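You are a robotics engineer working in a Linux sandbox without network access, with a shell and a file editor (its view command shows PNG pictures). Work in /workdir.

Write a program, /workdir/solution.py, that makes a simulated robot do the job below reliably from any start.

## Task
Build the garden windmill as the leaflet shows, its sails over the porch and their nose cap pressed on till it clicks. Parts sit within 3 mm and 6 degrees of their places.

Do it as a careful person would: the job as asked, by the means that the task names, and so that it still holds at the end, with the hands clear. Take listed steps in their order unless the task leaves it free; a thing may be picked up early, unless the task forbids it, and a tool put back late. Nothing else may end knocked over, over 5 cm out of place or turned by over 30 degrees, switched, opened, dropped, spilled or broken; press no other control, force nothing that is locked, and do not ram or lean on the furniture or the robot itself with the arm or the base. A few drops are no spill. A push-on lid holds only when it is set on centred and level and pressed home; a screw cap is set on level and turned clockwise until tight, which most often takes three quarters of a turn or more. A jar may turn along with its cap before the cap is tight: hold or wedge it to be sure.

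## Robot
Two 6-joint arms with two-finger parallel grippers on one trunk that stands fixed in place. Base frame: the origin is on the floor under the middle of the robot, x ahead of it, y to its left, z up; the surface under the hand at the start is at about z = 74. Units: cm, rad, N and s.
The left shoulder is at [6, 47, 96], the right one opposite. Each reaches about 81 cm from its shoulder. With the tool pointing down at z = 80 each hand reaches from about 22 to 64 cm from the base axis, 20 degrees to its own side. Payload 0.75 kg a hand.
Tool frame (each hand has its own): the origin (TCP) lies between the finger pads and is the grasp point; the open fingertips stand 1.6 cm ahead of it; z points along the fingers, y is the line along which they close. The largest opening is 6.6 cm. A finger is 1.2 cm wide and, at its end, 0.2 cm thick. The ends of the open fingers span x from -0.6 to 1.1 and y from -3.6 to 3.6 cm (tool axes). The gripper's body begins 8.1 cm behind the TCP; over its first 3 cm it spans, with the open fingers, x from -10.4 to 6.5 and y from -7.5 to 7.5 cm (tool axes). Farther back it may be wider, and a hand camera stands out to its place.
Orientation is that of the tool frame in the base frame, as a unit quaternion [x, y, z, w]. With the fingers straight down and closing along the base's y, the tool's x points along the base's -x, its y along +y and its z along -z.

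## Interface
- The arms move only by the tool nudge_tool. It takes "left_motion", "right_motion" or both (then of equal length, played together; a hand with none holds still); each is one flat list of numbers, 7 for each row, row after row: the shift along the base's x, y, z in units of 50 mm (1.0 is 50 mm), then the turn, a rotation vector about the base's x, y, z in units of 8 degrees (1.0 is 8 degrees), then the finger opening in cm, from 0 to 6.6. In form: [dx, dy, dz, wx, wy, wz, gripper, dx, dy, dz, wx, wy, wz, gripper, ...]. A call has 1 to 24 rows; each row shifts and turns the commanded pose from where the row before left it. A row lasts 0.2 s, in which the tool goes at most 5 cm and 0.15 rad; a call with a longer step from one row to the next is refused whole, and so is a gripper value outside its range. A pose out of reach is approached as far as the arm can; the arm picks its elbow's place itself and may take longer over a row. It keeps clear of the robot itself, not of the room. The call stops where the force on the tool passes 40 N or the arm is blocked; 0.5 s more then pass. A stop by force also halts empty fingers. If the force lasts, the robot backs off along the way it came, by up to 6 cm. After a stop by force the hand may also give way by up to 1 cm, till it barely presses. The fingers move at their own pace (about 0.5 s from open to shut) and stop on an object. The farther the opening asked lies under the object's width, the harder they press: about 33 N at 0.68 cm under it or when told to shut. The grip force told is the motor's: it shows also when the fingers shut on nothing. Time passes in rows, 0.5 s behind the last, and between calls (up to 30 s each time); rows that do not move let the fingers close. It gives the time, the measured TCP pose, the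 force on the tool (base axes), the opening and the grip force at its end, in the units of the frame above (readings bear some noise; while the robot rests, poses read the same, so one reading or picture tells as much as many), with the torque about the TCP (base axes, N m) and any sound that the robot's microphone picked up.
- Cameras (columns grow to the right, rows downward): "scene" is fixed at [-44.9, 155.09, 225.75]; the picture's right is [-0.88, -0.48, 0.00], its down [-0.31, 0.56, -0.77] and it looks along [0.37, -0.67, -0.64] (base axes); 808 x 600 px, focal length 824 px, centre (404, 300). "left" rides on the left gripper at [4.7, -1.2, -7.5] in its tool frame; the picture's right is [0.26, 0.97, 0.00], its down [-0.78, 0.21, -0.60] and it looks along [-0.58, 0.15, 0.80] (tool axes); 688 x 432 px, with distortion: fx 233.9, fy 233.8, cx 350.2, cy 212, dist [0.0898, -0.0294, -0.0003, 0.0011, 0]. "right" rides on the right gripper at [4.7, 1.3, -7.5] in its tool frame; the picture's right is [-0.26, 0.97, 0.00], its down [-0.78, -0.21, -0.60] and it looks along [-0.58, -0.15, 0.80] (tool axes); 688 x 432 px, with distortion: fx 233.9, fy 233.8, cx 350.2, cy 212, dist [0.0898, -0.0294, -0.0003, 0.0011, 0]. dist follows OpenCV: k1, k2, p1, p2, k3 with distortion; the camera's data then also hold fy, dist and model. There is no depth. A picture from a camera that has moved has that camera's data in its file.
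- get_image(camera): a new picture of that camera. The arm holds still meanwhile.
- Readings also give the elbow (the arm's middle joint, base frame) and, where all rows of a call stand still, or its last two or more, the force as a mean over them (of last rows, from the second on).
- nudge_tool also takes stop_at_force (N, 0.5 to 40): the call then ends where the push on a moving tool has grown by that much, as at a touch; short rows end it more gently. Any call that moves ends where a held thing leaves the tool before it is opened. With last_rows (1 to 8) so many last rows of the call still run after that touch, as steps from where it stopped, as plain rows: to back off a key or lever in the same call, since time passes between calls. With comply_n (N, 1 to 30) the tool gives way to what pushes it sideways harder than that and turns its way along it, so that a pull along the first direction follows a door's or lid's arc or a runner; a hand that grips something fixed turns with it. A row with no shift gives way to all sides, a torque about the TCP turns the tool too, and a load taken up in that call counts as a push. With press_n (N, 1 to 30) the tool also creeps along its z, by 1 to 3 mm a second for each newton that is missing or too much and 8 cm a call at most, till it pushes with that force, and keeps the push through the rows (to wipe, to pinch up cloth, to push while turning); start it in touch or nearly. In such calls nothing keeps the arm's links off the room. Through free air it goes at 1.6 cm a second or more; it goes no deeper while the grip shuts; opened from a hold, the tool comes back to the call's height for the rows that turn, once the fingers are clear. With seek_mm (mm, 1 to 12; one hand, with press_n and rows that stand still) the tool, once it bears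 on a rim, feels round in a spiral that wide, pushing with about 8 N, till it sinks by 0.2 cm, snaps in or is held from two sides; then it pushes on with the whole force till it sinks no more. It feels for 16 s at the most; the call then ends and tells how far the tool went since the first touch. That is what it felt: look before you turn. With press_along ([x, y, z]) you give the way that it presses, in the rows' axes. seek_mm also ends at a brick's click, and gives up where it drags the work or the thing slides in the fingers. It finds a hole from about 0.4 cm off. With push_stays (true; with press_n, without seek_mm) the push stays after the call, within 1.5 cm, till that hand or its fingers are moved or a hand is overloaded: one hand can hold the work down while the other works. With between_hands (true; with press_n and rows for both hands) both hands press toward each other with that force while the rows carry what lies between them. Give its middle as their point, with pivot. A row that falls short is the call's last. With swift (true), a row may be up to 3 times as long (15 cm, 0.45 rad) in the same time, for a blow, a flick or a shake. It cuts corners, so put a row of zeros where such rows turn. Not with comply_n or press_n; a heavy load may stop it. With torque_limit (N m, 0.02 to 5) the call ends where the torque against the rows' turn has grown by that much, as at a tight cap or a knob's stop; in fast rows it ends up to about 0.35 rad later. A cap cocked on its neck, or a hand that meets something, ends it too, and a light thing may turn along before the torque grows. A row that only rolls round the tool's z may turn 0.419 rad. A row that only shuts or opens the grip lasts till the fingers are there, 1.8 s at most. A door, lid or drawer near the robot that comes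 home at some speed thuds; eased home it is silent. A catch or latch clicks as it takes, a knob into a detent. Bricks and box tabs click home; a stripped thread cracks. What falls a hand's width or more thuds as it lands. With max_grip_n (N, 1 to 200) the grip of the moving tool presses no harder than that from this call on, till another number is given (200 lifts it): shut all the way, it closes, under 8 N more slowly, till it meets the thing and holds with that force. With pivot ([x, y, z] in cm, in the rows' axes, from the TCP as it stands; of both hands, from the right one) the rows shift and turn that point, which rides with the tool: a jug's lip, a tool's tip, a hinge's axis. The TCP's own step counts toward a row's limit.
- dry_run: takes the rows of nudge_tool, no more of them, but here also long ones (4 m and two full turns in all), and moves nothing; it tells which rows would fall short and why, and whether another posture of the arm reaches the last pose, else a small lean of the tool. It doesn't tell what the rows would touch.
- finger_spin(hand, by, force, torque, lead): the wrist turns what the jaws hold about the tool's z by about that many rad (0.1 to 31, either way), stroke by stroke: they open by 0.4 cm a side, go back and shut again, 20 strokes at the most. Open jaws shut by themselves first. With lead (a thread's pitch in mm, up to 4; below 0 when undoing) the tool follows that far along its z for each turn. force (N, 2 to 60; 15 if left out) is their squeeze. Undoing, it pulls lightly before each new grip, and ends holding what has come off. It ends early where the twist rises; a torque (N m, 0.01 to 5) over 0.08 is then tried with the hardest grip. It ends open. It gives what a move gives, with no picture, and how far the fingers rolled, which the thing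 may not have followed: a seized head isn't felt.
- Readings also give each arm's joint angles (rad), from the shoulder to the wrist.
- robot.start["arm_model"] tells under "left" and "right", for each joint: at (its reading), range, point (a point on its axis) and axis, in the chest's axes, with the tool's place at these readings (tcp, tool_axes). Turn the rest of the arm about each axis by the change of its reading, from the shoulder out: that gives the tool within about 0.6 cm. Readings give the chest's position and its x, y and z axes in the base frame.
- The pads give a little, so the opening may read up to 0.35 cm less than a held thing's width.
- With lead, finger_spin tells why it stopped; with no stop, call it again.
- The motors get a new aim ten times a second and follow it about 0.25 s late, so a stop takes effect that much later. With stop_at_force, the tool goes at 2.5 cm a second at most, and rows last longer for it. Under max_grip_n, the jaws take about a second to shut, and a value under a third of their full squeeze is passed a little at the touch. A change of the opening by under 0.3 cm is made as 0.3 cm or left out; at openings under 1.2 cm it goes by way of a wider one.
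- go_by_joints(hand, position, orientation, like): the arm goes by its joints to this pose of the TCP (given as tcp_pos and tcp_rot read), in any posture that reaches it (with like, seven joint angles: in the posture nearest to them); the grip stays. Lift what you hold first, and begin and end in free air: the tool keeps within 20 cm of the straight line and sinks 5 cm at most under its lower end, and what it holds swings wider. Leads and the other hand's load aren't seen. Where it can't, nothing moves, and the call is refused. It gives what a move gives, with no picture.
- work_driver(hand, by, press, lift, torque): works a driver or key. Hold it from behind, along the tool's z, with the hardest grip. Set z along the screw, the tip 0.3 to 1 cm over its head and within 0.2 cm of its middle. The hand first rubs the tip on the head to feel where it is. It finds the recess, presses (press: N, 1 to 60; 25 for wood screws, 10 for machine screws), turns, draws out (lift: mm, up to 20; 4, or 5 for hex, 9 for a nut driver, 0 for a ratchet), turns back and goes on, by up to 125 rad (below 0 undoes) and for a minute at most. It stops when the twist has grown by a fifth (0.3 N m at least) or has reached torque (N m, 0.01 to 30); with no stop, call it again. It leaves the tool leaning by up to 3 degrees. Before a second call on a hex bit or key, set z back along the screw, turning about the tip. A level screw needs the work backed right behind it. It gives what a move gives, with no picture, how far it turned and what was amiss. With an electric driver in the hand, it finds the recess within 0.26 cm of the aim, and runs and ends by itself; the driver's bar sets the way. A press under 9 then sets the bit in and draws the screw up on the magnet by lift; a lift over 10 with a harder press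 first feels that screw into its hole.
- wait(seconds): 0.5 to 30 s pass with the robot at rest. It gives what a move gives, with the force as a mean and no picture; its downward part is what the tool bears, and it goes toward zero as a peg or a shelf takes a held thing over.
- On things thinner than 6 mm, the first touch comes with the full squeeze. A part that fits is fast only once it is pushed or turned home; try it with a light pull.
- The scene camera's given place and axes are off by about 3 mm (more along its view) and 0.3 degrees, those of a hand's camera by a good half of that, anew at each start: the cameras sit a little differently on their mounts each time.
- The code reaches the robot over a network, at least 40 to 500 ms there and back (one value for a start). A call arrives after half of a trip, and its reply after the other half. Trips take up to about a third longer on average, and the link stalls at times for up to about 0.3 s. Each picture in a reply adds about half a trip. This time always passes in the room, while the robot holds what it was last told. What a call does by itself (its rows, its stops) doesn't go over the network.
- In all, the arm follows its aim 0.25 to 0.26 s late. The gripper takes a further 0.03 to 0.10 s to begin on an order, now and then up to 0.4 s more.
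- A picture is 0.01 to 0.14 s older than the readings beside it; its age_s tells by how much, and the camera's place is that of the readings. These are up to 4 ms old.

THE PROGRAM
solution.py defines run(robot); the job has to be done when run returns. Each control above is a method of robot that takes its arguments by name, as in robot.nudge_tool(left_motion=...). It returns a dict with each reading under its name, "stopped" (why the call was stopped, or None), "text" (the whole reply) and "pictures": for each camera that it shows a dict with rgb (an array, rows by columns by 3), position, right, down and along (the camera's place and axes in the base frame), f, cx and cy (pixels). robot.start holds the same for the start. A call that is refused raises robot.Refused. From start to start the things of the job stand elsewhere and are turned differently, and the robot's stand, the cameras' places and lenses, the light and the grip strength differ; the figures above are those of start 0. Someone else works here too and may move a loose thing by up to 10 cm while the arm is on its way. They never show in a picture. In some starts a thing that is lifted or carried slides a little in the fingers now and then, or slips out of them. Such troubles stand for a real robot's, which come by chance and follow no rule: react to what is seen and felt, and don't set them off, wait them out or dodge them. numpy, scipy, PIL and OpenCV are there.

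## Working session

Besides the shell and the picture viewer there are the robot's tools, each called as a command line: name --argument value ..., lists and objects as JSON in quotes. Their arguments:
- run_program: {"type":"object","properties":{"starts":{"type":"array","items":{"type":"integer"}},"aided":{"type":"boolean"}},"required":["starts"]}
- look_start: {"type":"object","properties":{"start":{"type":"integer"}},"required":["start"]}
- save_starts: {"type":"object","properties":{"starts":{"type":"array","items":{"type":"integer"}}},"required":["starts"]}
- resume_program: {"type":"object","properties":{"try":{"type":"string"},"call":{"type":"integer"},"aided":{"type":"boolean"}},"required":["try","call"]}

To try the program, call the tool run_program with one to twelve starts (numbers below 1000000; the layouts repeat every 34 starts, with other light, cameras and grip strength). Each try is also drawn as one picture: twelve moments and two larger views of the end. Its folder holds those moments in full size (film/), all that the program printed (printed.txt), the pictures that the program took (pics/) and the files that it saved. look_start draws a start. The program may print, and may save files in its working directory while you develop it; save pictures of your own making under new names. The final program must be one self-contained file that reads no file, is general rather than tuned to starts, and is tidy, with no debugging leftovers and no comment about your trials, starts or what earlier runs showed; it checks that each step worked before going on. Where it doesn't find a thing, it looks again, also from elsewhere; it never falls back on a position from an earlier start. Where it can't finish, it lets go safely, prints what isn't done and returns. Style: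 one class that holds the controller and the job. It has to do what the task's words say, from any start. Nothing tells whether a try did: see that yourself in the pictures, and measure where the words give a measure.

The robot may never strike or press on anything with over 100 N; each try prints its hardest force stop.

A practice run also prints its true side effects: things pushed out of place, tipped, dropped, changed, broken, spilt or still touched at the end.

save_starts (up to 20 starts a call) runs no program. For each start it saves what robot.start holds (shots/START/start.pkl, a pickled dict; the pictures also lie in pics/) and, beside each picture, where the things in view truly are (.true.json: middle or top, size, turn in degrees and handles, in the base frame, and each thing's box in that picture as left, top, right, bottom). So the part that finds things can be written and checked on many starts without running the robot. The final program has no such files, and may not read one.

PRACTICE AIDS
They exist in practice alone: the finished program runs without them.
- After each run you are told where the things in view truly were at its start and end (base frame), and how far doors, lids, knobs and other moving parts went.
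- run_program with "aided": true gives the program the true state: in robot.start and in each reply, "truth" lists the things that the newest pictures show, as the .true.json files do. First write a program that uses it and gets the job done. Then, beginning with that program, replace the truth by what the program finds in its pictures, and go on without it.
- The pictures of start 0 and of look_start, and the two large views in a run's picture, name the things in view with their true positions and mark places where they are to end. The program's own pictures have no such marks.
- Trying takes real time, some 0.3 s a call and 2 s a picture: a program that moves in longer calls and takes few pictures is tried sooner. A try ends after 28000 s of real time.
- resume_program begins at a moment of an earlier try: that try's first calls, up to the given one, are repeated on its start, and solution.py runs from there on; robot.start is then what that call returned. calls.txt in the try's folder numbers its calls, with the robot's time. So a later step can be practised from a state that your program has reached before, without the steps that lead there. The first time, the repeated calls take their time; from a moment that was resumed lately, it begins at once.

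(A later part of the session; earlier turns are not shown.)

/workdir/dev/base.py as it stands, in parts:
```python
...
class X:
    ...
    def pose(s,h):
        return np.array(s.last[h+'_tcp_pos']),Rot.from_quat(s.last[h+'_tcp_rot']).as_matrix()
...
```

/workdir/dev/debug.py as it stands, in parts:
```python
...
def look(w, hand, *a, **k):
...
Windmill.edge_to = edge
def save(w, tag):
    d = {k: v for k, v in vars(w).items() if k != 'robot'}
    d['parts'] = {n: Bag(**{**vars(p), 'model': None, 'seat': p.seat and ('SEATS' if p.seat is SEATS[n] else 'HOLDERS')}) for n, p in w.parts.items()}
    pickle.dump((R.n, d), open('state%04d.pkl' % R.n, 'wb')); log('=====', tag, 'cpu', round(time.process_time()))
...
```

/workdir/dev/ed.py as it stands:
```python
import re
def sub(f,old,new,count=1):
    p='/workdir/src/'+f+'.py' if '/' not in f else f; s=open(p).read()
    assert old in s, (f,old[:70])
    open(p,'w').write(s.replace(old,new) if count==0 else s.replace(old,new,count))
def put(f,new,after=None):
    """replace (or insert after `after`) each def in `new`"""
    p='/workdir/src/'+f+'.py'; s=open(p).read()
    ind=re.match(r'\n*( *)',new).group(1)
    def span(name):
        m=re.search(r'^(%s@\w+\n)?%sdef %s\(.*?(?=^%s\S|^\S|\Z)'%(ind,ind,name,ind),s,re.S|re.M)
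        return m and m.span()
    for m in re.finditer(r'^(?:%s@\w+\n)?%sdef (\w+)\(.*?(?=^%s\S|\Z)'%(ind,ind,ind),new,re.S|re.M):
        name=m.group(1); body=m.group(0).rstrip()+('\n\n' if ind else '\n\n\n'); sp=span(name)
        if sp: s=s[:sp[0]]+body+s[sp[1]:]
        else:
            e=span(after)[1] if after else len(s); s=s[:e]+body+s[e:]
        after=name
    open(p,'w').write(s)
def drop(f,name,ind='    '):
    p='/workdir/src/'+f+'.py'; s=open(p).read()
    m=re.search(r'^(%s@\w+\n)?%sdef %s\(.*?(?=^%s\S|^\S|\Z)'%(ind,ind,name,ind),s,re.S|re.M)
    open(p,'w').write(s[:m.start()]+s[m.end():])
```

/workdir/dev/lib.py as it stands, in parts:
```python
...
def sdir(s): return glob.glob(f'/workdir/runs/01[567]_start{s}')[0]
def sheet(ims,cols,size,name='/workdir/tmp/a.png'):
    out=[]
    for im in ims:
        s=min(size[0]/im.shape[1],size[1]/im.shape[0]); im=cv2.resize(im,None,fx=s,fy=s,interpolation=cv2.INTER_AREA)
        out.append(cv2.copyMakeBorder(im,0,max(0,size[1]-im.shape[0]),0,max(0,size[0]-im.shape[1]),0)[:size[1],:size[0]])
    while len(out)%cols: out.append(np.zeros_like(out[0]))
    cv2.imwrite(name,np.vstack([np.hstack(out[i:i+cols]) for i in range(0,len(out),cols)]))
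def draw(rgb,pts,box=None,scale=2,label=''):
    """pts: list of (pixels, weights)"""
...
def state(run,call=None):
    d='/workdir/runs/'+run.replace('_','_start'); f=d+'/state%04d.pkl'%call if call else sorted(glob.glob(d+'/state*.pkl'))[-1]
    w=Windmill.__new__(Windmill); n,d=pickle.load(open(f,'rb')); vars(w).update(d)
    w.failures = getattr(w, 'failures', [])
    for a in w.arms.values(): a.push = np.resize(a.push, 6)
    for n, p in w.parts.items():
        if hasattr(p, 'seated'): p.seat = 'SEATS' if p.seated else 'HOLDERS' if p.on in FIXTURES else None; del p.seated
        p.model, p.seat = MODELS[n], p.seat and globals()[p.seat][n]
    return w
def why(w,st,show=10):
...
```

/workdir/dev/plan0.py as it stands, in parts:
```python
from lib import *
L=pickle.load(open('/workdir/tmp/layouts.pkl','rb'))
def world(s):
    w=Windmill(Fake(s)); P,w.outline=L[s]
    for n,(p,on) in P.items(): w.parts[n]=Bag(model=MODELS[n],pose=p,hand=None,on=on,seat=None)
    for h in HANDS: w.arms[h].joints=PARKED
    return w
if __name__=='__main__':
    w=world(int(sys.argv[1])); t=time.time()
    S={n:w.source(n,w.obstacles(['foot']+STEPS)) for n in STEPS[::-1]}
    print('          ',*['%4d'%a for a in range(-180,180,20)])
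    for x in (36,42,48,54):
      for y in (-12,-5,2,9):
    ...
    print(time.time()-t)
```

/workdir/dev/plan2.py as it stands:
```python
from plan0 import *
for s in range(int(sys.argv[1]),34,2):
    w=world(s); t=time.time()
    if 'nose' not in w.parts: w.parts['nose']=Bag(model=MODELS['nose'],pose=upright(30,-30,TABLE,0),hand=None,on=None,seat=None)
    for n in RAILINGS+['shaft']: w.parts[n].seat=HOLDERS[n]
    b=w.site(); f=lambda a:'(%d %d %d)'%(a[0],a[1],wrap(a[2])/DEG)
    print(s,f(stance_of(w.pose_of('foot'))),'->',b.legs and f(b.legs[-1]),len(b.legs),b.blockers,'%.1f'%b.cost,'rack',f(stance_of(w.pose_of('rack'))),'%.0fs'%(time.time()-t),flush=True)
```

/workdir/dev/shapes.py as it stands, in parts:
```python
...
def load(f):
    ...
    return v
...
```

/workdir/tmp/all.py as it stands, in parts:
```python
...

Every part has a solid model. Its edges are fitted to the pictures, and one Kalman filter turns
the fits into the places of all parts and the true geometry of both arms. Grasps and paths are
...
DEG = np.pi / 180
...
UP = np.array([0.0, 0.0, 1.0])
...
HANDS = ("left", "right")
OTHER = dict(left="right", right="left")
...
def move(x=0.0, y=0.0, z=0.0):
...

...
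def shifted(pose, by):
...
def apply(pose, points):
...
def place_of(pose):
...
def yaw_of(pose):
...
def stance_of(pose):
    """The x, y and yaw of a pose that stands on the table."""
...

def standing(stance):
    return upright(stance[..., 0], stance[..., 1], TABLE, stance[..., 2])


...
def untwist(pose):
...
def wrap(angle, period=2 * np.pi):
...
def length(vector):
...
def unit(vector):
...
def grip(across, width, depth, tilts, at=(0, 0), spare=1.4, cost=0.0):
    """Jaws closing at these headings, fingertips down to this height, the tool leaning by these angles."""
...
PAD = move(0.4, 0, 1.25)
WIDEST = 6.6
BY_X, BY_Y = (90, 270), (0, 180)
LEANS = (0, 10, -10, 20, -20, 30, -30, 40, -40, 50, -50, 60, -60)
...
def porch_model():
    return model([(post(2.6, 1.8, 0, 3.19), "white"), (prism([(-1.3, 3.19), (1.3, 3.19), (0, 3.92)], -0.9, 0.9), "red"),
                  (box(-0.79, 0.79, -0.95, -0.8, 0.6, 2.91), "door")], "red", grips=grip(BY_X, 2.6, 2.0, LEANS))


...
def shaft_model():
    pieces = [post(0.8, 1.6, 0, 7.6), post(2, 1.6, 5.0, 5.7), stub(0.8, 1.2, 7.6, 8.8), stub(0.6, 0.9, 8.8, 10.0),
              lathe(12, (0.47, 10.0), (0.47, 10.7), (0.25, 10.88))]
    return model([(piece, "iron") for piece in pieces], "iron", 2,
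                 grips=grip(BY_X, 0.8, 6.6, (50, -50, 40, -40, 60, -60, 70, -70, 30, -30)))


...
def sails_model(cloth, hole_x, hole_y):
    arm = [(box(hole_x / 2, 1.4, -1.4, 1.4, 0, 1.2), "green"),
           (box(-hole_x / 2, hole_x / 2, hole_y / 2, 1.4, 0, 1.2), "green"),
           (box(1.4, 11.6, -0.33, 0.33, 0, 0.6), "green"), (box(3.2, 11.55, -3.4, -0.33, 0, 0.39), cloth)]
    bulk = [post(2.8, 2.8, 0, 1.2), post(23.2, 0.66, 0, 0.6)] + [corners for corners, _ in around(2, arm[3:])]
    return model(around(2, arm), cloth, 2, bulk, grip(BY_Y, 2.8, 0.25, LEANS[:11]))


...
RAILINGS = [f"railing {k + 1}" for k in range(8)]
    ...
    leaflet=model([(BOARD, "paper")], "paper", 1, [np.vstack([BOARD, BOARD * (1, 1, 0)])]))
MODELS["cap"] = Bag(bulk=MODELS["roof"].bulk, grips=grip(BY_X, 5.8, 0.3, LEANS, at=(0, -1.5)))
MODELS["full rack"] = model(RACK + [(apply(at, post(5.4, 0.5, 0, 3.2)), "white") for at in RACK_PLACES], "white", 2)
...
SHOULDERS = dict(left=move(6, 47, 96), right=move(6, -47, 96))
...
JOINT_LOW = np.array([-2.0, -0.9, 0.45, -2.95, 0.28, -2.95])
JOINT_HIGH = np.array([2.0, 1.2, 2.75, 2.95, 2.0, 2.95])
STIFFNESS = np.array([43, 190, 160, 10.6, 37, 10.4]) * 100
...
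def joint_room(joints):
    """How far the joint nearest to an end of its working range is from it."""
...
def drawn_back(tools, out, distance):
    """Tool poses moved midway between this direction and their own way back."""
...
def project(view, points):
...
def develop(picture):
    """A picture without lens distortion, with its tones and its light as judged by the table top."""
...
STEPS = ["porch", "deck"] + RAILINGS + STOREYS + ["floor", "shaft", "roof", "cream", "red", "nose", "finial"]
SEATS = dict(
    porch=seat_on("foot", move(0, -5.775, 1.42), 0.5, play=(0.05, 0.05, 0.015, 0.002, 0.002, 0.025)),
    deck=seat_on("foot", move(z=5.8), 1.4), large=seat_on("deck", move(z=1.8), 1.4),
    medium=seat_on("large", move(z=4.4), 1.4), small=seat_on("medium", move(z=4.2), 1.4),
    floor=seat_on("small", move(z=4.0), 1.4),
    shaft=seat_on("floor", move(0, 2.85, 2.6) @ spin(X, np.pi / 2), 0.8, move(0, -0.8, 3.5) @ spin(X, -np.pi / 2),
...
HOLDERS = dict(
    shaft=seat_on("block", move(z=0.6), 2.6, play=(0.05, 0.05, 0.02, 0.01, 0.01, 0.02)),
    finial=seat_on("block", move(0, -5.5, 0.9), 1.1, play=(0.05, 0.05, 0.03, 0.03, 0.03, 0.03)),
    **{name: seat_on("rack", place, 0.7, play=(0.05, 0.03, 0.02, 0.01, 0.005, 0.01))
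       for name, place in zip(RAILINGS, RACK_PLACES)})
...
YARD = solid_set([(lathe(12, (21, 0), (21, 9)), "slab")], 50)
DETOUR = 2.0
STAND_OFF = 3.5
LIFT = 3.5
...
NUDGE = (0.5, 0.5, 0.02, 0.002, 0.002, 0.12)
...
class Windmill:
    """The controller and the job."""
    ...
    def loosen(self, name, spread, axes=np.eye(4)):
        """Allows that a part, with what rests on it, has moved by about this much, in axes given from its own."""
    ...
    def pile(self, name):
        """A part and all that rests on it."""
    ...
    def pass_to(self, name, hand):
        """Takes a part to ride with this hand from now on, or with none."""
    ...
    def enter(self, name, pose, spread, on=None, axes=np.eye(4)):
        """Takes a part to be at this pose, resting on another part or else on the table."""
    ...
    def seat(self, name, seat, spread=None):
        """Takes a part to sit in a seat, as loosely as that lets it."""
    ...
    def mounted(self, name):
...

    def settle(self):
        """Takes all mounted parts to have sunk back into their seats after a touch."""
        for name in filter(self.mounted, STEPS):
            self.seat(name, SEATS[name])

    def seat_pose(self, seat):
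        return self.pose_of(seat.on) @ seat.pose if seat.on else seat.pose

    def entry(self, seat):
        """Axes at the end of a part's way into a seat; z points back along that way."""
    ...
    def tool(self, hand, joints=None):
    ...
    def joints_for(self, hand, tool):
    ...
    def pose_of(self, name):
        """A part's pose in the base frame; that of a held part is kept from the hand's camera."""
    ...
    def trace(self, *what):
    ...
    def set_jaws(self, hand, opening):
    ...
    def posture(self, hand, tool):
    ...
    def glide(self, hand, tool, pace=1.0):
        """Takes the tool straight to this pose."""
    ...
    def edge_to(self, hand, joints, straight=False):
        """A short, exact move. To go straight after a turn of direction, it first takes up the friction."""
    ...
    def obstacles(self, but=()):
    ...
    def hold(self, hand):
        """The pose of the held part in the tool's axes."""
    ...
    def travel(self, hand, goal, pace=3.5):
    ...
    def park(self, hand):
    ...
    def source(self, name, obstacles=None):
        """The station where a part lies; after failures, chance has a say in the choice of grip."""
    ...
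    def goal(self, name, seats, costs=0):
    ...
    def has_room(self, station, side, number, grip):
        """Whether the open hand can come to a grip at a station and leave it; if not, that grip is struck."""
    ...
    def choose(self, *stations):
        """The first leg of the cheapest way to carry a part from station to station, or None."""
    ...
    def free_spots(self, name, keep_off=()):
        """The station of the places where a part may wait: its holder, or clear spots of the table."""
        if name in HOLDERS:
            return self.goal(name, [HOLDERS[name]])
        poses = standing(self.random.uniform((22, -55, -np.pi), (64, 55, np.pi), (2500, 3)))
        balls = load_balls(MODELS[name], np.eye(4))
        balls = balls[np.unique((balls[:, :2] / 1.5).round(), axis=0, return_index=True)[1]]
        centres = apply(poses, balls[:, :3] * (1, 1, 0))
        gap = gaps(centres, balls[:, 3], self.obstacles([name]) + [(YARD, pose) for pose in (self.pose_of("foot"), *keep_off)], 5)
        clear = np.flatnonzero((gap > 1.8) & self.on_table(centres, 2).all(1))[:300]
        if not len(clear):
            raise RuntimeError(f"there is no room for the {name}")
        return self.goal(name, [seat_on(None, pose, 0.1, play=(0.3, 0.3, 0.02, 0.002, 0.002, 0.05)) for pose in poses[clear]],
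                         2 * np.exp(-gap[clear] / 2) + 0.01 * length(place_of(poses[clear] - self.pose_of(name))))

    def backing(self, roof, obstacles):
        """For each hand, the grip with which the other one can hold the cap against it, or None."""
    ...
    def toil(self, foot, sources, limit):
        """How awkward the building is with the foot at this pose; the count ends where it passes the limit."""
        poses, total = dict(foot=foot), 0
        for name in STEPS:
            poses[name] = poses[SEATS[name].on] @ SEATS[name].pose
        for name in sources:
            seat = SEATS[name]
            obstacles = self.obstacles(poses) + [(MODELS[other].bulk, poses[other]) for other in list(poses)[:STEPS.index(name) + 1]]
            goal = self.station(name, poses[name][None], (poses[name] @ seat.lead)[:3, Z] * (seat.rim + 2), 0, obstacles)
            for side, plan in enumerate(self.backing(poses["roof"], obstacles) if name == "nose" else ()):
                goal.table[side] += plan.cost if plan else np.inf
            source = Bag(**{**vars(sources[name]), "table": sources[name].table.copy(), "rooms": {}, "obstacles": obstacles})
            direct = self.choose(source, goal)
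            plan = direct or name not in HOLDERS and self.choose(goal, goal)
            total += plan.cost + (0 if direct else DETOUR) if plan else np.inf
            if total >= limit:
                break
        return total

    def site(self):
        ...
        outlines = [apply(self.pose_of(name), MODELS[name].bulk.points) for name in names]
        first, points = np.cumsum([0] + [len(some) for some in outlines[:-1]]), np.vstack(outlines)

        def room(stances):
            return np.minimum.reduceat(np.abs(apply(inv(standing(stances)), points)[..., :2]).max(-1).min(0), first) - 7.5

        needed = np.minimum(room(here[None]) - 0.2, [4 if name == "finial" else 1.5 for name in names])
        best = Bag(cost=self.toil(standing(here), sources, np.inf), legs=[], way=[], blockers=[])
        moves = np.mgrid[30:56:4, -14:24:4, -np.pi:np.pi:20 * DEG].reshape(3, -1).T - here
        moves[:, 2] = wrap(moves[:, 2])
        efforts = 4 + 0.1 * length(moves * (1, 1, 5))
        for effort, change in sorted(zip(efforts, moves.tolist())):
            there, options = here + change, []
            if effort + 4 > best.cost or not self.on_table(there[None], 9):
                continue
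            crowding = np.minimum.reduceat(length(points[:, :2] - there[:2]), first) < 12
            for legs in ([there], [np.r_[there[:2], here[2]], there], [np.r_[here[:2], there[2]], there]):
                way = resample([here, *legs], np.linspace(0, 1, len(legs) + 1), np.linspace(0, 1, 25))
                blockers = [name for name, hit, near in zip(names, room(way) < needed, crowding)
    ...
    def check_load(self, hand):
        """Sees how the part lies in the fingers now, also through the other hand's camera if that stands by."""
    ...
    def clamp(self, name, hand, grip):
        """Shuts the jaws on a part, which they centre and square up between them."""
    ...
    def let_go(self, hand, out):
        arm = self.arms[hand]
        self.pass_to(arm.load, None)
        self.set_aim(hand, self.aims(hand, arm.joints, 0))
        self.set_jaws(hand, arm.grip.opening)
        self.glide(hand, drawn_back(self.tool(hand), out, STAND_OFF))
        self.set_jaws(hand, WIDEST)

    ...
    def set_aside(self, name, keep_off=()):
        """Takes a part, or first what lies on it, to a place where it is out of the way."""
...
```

```bash
cd /workdir/dev && python - <<'EOF'
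from ed import *
sub('b_models','grip(BY_Y, 2.8, 0.25, LEANS[:11]))','grip(BY_Y, 2.8, 0.25, LEANS) + grip(BY_X, 2.8, 0.72, LEANS, cost=0.4))')
sub('b_models','''"door")], "red", grips=grip(BY_X, 2.6, 2.0, LEANS))''','''"door")], "red",
                 grips=grip(BY_X, 2.6, 2.0, LEANS) + grip(BY_Y, 1.85, 2.0, LEANS))''')
EOF
cat > plan3.py <<'EOF'
from plan0 import *
for s in range(34):
    w=world(s); o=[]
    for n in ['foot']+STEPS:
        if n not in w.parts: continue
        st=w.source(n,w.obstacles(STEPS[:STEPS.index(n)+1]+w.pile(n) if n!='foot' else [n])); p=w.choose(st,st)
        d=[length((place_of(w.pose_of(n))-place_of(SHOULDERS[h]))[:2]) for h in HANDS]
        if not p or p.cost>1.2: o.append('%s(d%d c%s)'%(n,min(d),'%.1f'%p.cost if p else ' NONE'))
    if o: print(s,*o)
EOF
python plan3.py
```

```text
0 porch(d64 c1.4)
1 red(d66 c2.8)
2 shaft(d44 c1.4) red(d66 c1.8)
3 deck(d69 c3.1) roof(d27 c NONE)
4 foot(d66 c1.2)
5 red(d67 c2.2)
6 large(d67 c1.3) shaft(d16 c NONE)
7 railing 2(d28 c1.5)
8 medium(d67 c1.5) finial(d70 c2.1)
9 floor(d63 c NONE)
11 deck(d67 c1.4) nose(d65 c1.3)
12 foot(d69 c1.3) red(d71 c NONE)
14 deck(d68 c1.4) large(d70 c1.7) nose(d68 c1.7)
16 large(d69 c2.0)
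18 shaft(d47 c NONE) red(d69 c3.1)
20 railing 6(d29 c1.7) railing 7(d35 c1.8) railing 8(d28 c NONE)
22 deck(d73 c NONE) large(d72 c2.5)
24 deck(d65 c1.5)
25 porch(d68 c2.4) shaft(d44 c1.3) red(d65 c1.4)
26 foot(d66 c1.2) nose(d66 c1.4) finial(d69 c1.7)
27 red(d70 c NONE)
29 deck(d66 c1.9)
32 red(d64 c1.3)
33 red(d67 c2.0)
```

```bash
cd /workdir/dev && python - <<'EOF'
from plan0 import *
for s,n in [(9,'floor'),(12,'red'),(18,'shaft'),(20,'railing 8'),(22,'deck'),(27,'red'),(3,'deck'),(25,'porch')]:
    w=world(s); st=w.source(n,w.obstacles(STEPS[:STEPS.index(n)+1]+w.pile(n)))
    P=w.pose_of(n); print('==',s,n,stance_of(P)/(1,1,DEG),[(h,round(length((place_of(P)-place_of(SHOULDERS[h]))[:2])),'rel yaw',round(wrap(yaw_of(P)-np.arctan2(*(place_of(P)-place_of(SHOULDERS[h]))[1::-1]),np.pi)/DEG)) for h in HANDS])
    why(w,st,3)
    best=[]
    for h in HANDS:
        Q=w.joints_for(h,st.tools[0]); r=joint_room(Q); g=r.argmax(); best.append((r[g],h,round(np.arcsin(st.thing.grips[g].pose[Z,X])/DEG),Q[g]))
    print('   best room',max(best,key=lambda b:b[0]))
EOF
python - <<'EOF'
import pickle,numpy as np
s=pickle.load(open('/workdir/shots/0/start.pkl','rb')); print(s['arm_model']['right']['range'])
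EOF
```

```text
== 9 floor [  65.04  -22.65 -136.87] [('left', 91, 'rel yaw', -87), ('right', 64, 'rel yaw', 21)]
   best room (np.float64(-0.16778819010618218), 'right', 40, array([ 0.61,  1.37,  0.33, -0.7 ,  1.38, -1.6 ]))
== 12 red [ 74.28 -25.8  -96.69] [('left', 100, 'rel yaw', -50), ('right', 71, 'rel yaw', 66)]
right 1 w 2.8 tilt 50 cost 1.86 - -0.73 [ 0.42  1.18  0.86 -0.95  0.5  -1.89]
right 0 w 2.8 tilt 50 cost 1.86 - -0.73 [ 0.42  1.18  0.86 -0.95  0.5  -1.89]
right 1 w 2.8 tilt -60 cost 1.99 - 0.03 [ 0.43  1.17  0.96 -1.5   0.47  1.79]
   best room (np.float64(0.02802811874108513), 'right', -60, array([ 0.43,  1.17,  0.96, -1.5 ,  0.47,  1.79]))
== 18 shaft [ 52.92 -50.12 -95.77] [('left', 108, 'rel yaw', -32), ('right', 47, 'rel yaw', 88)]
   best room (np.float64(0.1133313042352817), 'right', 30, array([-0.07,  1.03,  0.75,  0.01,  1.89,  0.03]))
== 20 railing 8 [ 18.09  21.16 103.84] [('left', 29, 'rel yaw', -11), ('right', 69, 'rel yaw', 24)]
left 0 w 0.5 tilt 10 cost 0.06 - -2.72 [-1.16  0.3   2.2   0.04  0.81  0.14]
left 1 w 0.5 tilt 10 cost 0.06 - -2.72 [-1.16  0.3   2.2   0.04  0.81  0.14]
left 1 w 0.5 tilt 20 cost 0.08 - -2.58 [-1.17  0.4   2.06  0.06  1.02  0.11]
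   best room (np.float64(0.6891499454122436), 'left', 20, array([-1.17,  0.4 ,  2.06,  0.06,  1.02,  0.11]))
== 22 deck [ 71.31  13.08 -13.88] [('left', 74, 'rel yaw', 14), ('right', 89, 'rel yaw', -56)]
   best room (np.float64(0.01143480628786242), 'left', 50, array([-0.55,  1.19,  0.78,  0.65,  0.39,  2.33]))
== 27 red [  73.97  -28.7  -120.34] [('left', 102, 'rel yaw', -72), ('right', 70, 'rel yaw', 45)]
   best room (np.float64(-0.18069657915110282), 'right', -60, array([ 0.04,  1.38,  0.53,  1.16,  0.91, -1.61]))
== 3 deck [64.06  8.54 87.87] [('left', 70, 'rel yaw', -59), ('right', 80, 'rel yaw', 44)]
left 3 w 3.0 tilt 50 cost 1.25 rack -1.07 [-0.74  1.12  0.93  1.02  0.62  1.72]
left 2 w 3.0 tilt 50 cost 1.25 rack -1.07 [-0.74  1.12  0.93  1.02  0.62  1.72]
left 0 w 3.0 tilt 50 cost 1.25 rack -1.07 [-0.74  1.12  0.93  1.02  0.62  1.72]
   best room (np.float64(0.08199949242332671), 'left', 50, array([-0.74,  1.12,  0.93,  1.02,  0.62,  1.72]))
== 25 porch [60.7  -6.23 91.68] [('left', 76, 'rel yaw', -44), ('right', 68, 'rel yaw', 55)]
right 0 w 2.6 tilt 40 cost 1.10 foot -2.77 [ 0.78  1.12  0.84 -0.69  0.76 -1.98]
right 0 w 2.6 tilt 50 cost 1.10 foot -5.23 [ 0.81  1.09  0.99 -1.07  0.66 -1.61]
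right 0 w 2.6 tilt -50 cost 1.11 foot -0.99 [ 0.81  1.09  0.97 -1.04  0.67  1.49]
   best room (np.float64(0.10969469783444219), 'right', 50, array([ 0.81,  1.09,  0.99, -1.07,  0.66, -1.61]))
[[-3.05433, 3.05433], [-1.81514, 1.22173], [0.0, 0.0], [0.03491, 3.10669], [-3.05433, 3.05433], [-1.8326, 2.19911], [-3.05433, 3.05433]]
```

```bash
cd /workdir/dev && python - <<'EOF'
from plan0 import *
w=world(20); n='railing 8'; st=w.source(n,w.obstacles(STEPS[:STEPS.index(n)+1])); st.table[:,:,:18]=np.inf; st.table[:,1]=np.inf; why(w,st,14)
print(sorted(round(min(place_of(L[s][0][r][0])[0] for r in RAILINGS),1) for s in range(34))[:8])
print(sorted((round(place_of(L[s][0][r][0])[0],1),r,s) for s in range(34) for r in STEPS if r in L[s][0] and r not in RAILINGS)[:10])
ims=[]
for k in ('left0','left1'):
    r=pickle.load(open(f'{sdir(20)}/{k}.pkl','rb')); v=develop(r['pictures']['left'])
    P=np.array([(17.8,y,z) for y in np.arange(-20,50,1.) for z in (84.3,74)])
    ims.append(draw(v.rgb,[(project(v,apply(inv(v.pose),P)),None)],None,1))
ims.append(cv2.imread('/workdir/shots/20/pics/000_scene.png')[60:420,150:700])
sheet(ims,2,(688,432))
EOF
```

```text
left 0 w 5.4 tilt 20 cost 0.87 - -1.24 [-0.89  0.3   2.26 -0.45  0.79 -0.78]
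left 0 w 5.4 tilt -20 cost 0.87 - -1.7 [-0.91  0.28  2.27 -0.46  0.79  2.35]
left 0 w 5.4 tilt 10 cost 0.88 - -1.88 [-1.    0.24  2.31 -0.27  0.67 -1.02]
left 0 w 5.4 tilt -10 cost 0.88 - -2.38 [-1.02  0.23  2.32 -0.27  0.66  2.1 ]
left 0 w 5.4 tilt 30 cost 0.93 - -1.09 [-0.8   0.38  2.21 -0.57  0.93 -0.61]
left 0 w 5.4 tilt 20 cost 0.94 - -3.67 [-1.4   0.24  2.37  0.6   0.65  0.99]
left 0 w 5.4 tilt -20 cost 0.94 - -3.45 [-1.38  0.23  2.37  0.6   0.65 -2.12]
left 0 w 5.4 tilt 0 cost 0.94 - -2.41 [-1.12  0.21  2.35 -0.    0.59 -1.36]
left 0 w 5.4 tilt 0 cost 0.95 - -2.93 [-1.15  0.2   2.35 -0.    0.58  1.75]
left 0 w 5.4 tilt -10 cost 0.97 - -3.01 [-1.25  0.2   2.37  0.32  0.58 -1.76]
left 0 w 5.4 tilt 10 cost 0.97 - -3.24 [-1.28  0.21  2.37  0.32  0.58  1.35]
left 0 w 5.4 tilt -30 cost 0.97 - -1.07 [-0.81  0.36  2.22 -0.57  0.93  2.52]
left 0 w 5.4 tilt 30 cost 1.00 - -4.2 [-1.52  0.3   2.36  0.79  0.76  0.72]
left 0 w 5.4 tilt -30 cost 1.00 - -3.88 [-1.5   0.28  2.36  0.79  0.76 -2.4 ]
[np.float64(18.1), np.float64(22.1), np.float64(22.7), np.float64(22.7), np.float64(23.1), np.float64(24.2), np.float64(24.3), np.float64(24.4)]
[(np.float64(18.0), 'shaft', 6), (np.float64(20.7), 'nose', 23), (np.float64(21.5), 'roof', 3), (np.float64(21.6), 'porch', 23), (np.float64(22.3), 'roof', 30), (np.float64(22.9), 'small', 5), (np.float64(23.2), 'finial', 7), (np.float64(23.4), 'porch', 7), (np.float64(23.4), 'shaft', 10), (np.float64(23.5), 'small', 19)]
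```

View /workdir/tmp/a.png

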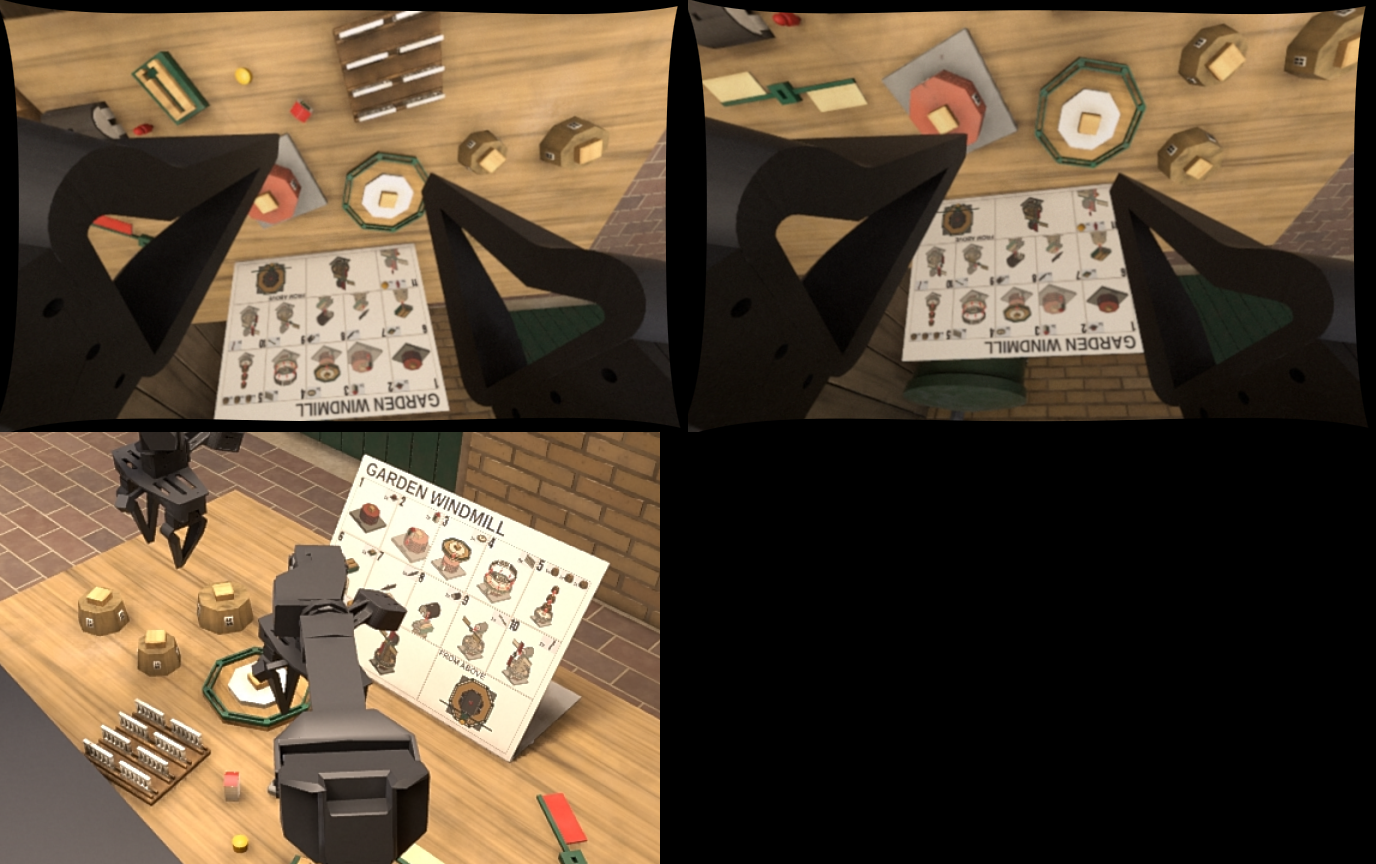

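```bash
cd /workdir/dev && python - <<'EOF'
from ed import *
sub('b_models','(50, -50, 40, -40, 60, -60, 70, -70, 30, -30)','(50, -50, 60, -60, 70, -70) + LEANS[:9]')
sub('b_models','grips=grip(BY_X, 5.8, 0.3, LEANS, at=(0, -1.5)))','grips=grip(BY_X, 5.8, 0.3, LEANS, at=(0, 1.5)))')
sub('c_arm','JOINT_HIGH = np.array([2.0, 1.2,','JOINT_HIGH = np.array([2.0, 1.22,')
sub('g_plan','''            return self.goal(name, [HOLDERS[name]])
''','''            slots = [SEATS[other] for other in RAILINGS if name in RAILINGS and not self.mounted(other)]
            return self.goal(name, [HOLDERS[name]] + slots)
''')
sub('g_plan','name not in HOLDERS and self.choose(goal, goal)','name not in ("shaft", "finial") and self.choose(goal, goal)')
put('e_belief','''
    def settle(self):
        """Takes the parts of the mill to have sunk back into their seats after a touch."""
        for name in self.pile("foot")[1:]:
            if self.parts[name].seat:
                self.seat(name, self.parts[name].seat)
''')
put('h_job','''
    def reach_for(self, name, hand, grip):
        """Brings the open jaws round a part, looking at it on the way."""
        arm, upset = self.arms[hand], {}
        arm.opening = WIDEST
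        self.travel(hand, self.posture(hand, drawn_back(self.pose_of(name) @ grip.pose, UP, STAND_OFF)))
        if not self.mounted(name):
            upset[name] = NUDGE, inv(self.pose_of(name)) @ move(*place_of(self.pose_of(name)))
            self.loosen(name, np.multiply(NUDGE, 0.1), upset[name][1])
        if name not in self.look(hand, **upset).found:
            raise RuntimeError(f"the {name} is not where it was")
        arm.opening = grip.opening
        self.glide(hand, drawn_back(self.pose_of(name) @ grip.pose, UP, 1.0))
        self.edge_to(hand, self.posture(hand, self.pose_of(name) @ grip.pose))
        if name not in self.look(hand).found:
            raise RuntimeError(f"the {name} is not where it was")
        self.trace("at grip", untwist(inv(self.pose_of(name) @ grip.pose @ PAD) @ self.tool(hand) @ PAD))

    def pick(self, name, hand, grip):
        base = self.parts[name].on
        self.park(OTHER[hand])
        self.reach_for(name, hand, grip)
        self.clamp(name, hand, grip)
        if base:
            self.loosen(base, (0.1, 0.1, 0.005, 0.001, 0.001, 0.015))
        self.glide(hand, shifted(self.tool(hand), LIFT * UP), 0.7)
        self.check_load(hand)
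        self.trace("held", self.arms[hand].width, untwist(inv(PAD) @ self.hold(hand) @ grip.pose @ PAD))
''',after='clamp')
put('h_job','''
    def slide_foot(self, there):
        """Drags the foot by its peg toward a stance, as far as one grip allows. It is too heavy to lift."""
        here = stance_of(self.pose_of("foot"))
        change = stance_change(here, there)
        way = here + np.linspace(0, change, int(length(change * SCRAPE) / 1.2) + 2)
        station = self.station("foot", standing(way))
        while True:
            counts = np.isfinite(station.table).cumprod(1).sum(1)
            costs = np.where(np.isfinite(station.table), station.table, 0).max(1) - counts
            side, number = divmod(costs.argmin(), costs.shape[1])
            if counts[side, number] < 2:
                raise RuntimeError("no hand can slide the foot")
            if all(self.has_room(station, side, k, number) for k in range(counts[side, number])):
                break
        hand, grip, effort = HANDS[side], station.thing.grips[number], 4.0
        self.park(OTHER[hand])
        self.reach_for("foot", hand, grip)
        self.clamp("foot", hand, grip)
        targets = list(way[1:counts[side, number]])
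        while targets and effort < 22:
            here = stance_of(self.pose_of("foot"))
            miss = stance_change(here, targets[0]) * SCRAPE
            if length(miss) < (1.2 if len(targets) > 1 else 0.6):
                targets.pop(0)
                continue
            self.arms[hand].push[[0, 1, 5]] = effort * unit(miss) * SCRAPE
            self.drive(**{hand: [self.aims(hand, self.posture(hand, standing(targets[0]) @ inv(self.hold(hand))), 0)] * 2})
            gone = stance_change(here, stance_of(self.pose_of("foot"))) * SCRAPE @ unit(miss)
            effort += np.clip(0.8 - 1.2 * gone / length(miss), -1.5, 1)
            self.trace("slide", miss, gone, effort, self.arms[hand].width, untwist(inv(standing(stance_of(self.pose_of("foot")))) @ self.pose_of("foot"))[2:5])
        self.let_go(hand, UP)
        self.enter("foot", standing(stance_of(self.pose_of("foot"))), NUDGE)
        if "foot" not in self.look(hand).found:
            raise RuntimeError("the foot is not where it was left")

    def place_foot(self):
        """Slides the foot to where the hands can reach all seats, after clearing its way."""
        for _ in range(4):
            site = self.site()
            self.trace("site", stance_of(self.pose_of("foot")), site.legs, site.blockers, site.cost)
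            if not site.legs:
                return
            for name in site.blockers:
                self.set_aside(name, site.way[::3])
            for leg in np.repeat(site.legs, 3, axis=0):
                if length(stance_change(stance_of(self.pose_of("foot")), leg) * SCRAPE) > 1.8:
                    self.slide_foot(leg)

    def press_home(self, hand):
        """Presses the nose on till it clicks, while the other hand holds the cap against it."""
        other, along = OTHER[hand], -self.entry(SEATS["nose"])[:3, Z]
        plan = self.backing(self.pose_of("roof"), self.obstacles())[HANDS.index(hand)]
        if not plan:
            raise RuntimeError("no hand can hold the cap")
        self.reach_for("roof", other, plan.grip)
        self.set_jaws(other, 0)
        homes, trims, force = {side: self.tool(side) for side in HANDS}, dict.fromkeys(HANDS, 0), 0
        for _ in range(70):
            gone = {side: place_of(self.tool(side) - homes[side]) for side in HANDS}
            sunk = (gone[hand] - gone[other]) @ along
            self.trace("press", force, sunk, gone[hand] @ self.pose_of("roof")[:3, :3], gone[other] @ self.pose_of("roof")[:3, :3])
            force += 1.0 * (max(length(gone[other]), length(gone[hand] - sunk * along)) < 0.25)
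            aims = {}
            for side, sign in ((hand, 1), (other, -1)):
                self.arms[side].push[:3] = sign * force * along
                due = self.posture(side, shifted(homes[side], along * sunk * (sign > 0)))
                miss = due - self.arms[side].joints
                trims[side] += 0.7 * (miss - np.clip(miss, -0.002, 0.002))
                aims[side] = [self.aims(side, due, 0) + trims[side]]
            if "click" in self.drive(**aims)["text"] or force > 32:
                break
''',after='advance')
put('a_geom','''
def stance_change(start, end):
    change = end - start
    change[..., 2] = wrap(change[..., 2])
    return change
''',after='standing')
sub('g_plan','''        moves = np.mgrid[30:56:4, -14:24:4, -np.pi:np.pi:20 * DEG].reshape(3, -1).T - here
        moves[:, 2] = wrap(moves[:, 2])
''','''        moves = stance_change(here, np.mgrid[30:56:3, -16:24:3, -np.pi:np.pi:20 * DEG].reshape(3, -1).T)
''')
sub('e_belief','DETOUR =','SCRAPE = np.array([1, 1, 8])\nDETOUR =')
sub('h_job','''        self.pass_to(arm.load, None)
        self.set_aim''','''        self.pass_to(arm.load, None)
        arm.push[:] = 0
        self.set_aim''')
sub('/workdir/dev/debug.py','def save(w, tag):','''_drive = Windmill.drive; PUSH = open('push.txt', 'w')
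def drive(w, **aims):
    try: return _drive(w, **aims)
    finally:
        for h in aims:
            a = w.arms[h]
            if a.push.any(): print(R.n, h, *['%.4f' % x for x in np.r_[a.joints, np.array(aims[h])[-1], a.push, R.last[h + '_wrist_force'], R.last[h + '_moment']]], file=PUSH, flush=True)
Windmill.drive = drive
def save(w, tag):''')
sub('/workdir/dev/debug.py',"p.seat and ('SEATS' if p.seat is SEATS[n] else 'HOLDERS')","p.seat and next((('SEATS', k) for k in SEATS if SEATS[k] is p.seat), 'HOLDERS')")
for f in ('/workdir/dev/debug.py','/workdir/dev/lib.py'): sub(f,"p.seat and globals()[p.seat][n]","p.seat and (SEATS[p.seat[1]] if isinstance(p.seat, tuple) else globals()[p.seat][n])")
EOF
(python plan2.py 0 > ../tmp/o0 2>&1 & python plan2.py 1 > ../tmp/o1 2>&1; wait); cat ../tmp/o0 ../tmp/o1 | sort -n | sed "s/'//g"
```

```text
Still running in the background as job /tmp/bash_jobs.1000/064cc3f27be7 (pid 6396).
```

```bash
cd /workdir; ls /tmp/bash_jobs.1000/064cc3f27be7; cat /tmp/bash_jobs.1000/064cc3f27be7/rc; ps aux | grep python | head; cat tmp/o0 tmp/o1; wc -l src/*.py dev/*.py
```

```text
pid
stderr
stdout
waiter
agent     6423  0.0  0.0   4320  2660 ?        S    00:36   0:00 grep python
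0 (47 -4 -92) -> (33 -4 20) 1 ['floor'] 18.2 rack (33 15 92) 56s
2 (53 4 -79) -> (33 -1 20) 2 ['porch', 'deck', 'floor'] 22.0 rack (30 16 115) 52s
4 (59 -7 88) -> (33 1 0) 1 ['porch', 'cream'] 19.1 rack (36 19 -85) 47s
6 (56 -9 -163) -> [] 0 [] inf rack (44 13 70) 38s
8 (57 3 -18) -> (33 8 0) 1 ['porch', 'floor'] 18.9 rack (37 24 -88) 53s
10 (42 -12 -101) -> [] 0 [] 16.0 rack (32 9 78) 32s
12 (56 0 108) -> (48 5 0) 1 ['porch', 'nose'] 28.0 rack (30 19 99) 76s
14 (52 -3 -98) -> (36 -7 0) 1 ['floor'] 23.9 rack (42 15 -106) 42s
16 (49 -6 172) -> (48 -4 20) 2 [] 21.6 rack (39 13 -103) 52s
18 (50 -5 -74) -> (48 -1 -20) 1 ['deck'] 22.0 rack (32 11 86) 39s
20 (45 0 22) -> [] 0 [] 21.0 rack (23 18 103) 97s
22 (61 -8 -80) -> (33 -4 -99) 2 ['floor', 'nose'] 24.7 rack (43 12 77) 59s
24 (61 -12 105) -> (51 -7 0) 1 ['deck', 'floor'] 26.5 rack (33 -1 -83) 31s
1 (55 0 18) -> (51 2 -20) 1 ['deck'] 23.8 rack (32 5 -73) 37s
3 (55 -16 68) -> (30 -10 -100) 2 ['porch', 'floor', 'cream', 'nose'] 29.8 rack (45 3 -96) 48s
5 (52 4 -101) -> (36 5 0) 2 ['floor'] 18.3 rack (35 22 -84) 59s
7 (47 3 -74) -> (42 8 -20) 1 [] 12.4 rack (27 26 -96) 40s
9 (41 2 -158) -> (33 -1 20) 2 [] 14.2 rack (28 18 96) 36s
11 (50 -17 -102) -> (42 -13 20) 1 ['roof'] 20.8 rack (38 5 -105) 38s
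13 (50 -5 153) -> (33 -1 20) 1 ['floor', 'nose'] 20.9 rack (35 19 106) 100s
15 (55 -3 12) -> (33 1 0) 1 ['porch', 'floor', 'nose'] 19.2 rack (35 20 47) 49s
17 (58 -8 58) -> (33 -1 0) 1 ['floor', 'nose'] 19.1 rack (37 15 87) 60s
19 (43 7 61) -> (33 5 0) 1 [] 13.4 rack (28 26 101) 41s
21 (54 -6 -93) -> (48 2 -19) 1 ['porch'] 18.5 rack (30 10 -92) 56s
23 (41 -2 160) -> (39 -1 0) 2 [] 15.9 rack (29 19 100) 70s
25 (43 -6 -90) -> (39 -7 40) 1 [] 18.2 rack (35 12 92) 26s
   107 src/a_geom.py
   209 src/b_models.py
   139 src/c_arm.py
   353 src/d_vision.py
   398 src/e_belief.py
    98 src/f_motion.py
   237 src/g_plan.py
   259 src/h_job.py
    65 dev/ba.py
    76 dev/base.py
    71 dev/debug.py
    26 dev/det.py
    43 dev/dims.py
    23 dev/ed.py
    10 dev/fing.py
    19 dev/kerr.py
    30 dev/kreg.py
    57 dev/lib.py
    15 dev/mont.py
     8 dev/o1.py
    30 dev/paint.py
    15 dev/plan0.py
    11 dev/plan1.py
     7 dev/plan2.py
     9 dev/plan3.py
    14 dev/q2.py
    14 dev/q3.py
    28 dev/qual.py
    68 dev/refit.py
    84 dev/shapes.py
    15 dev/show.py
   136 dev/vcore.py
  2674 totalcat: /tmp/bash_jobs.1000/064cc3f27be7/rc: No such file or directory
```

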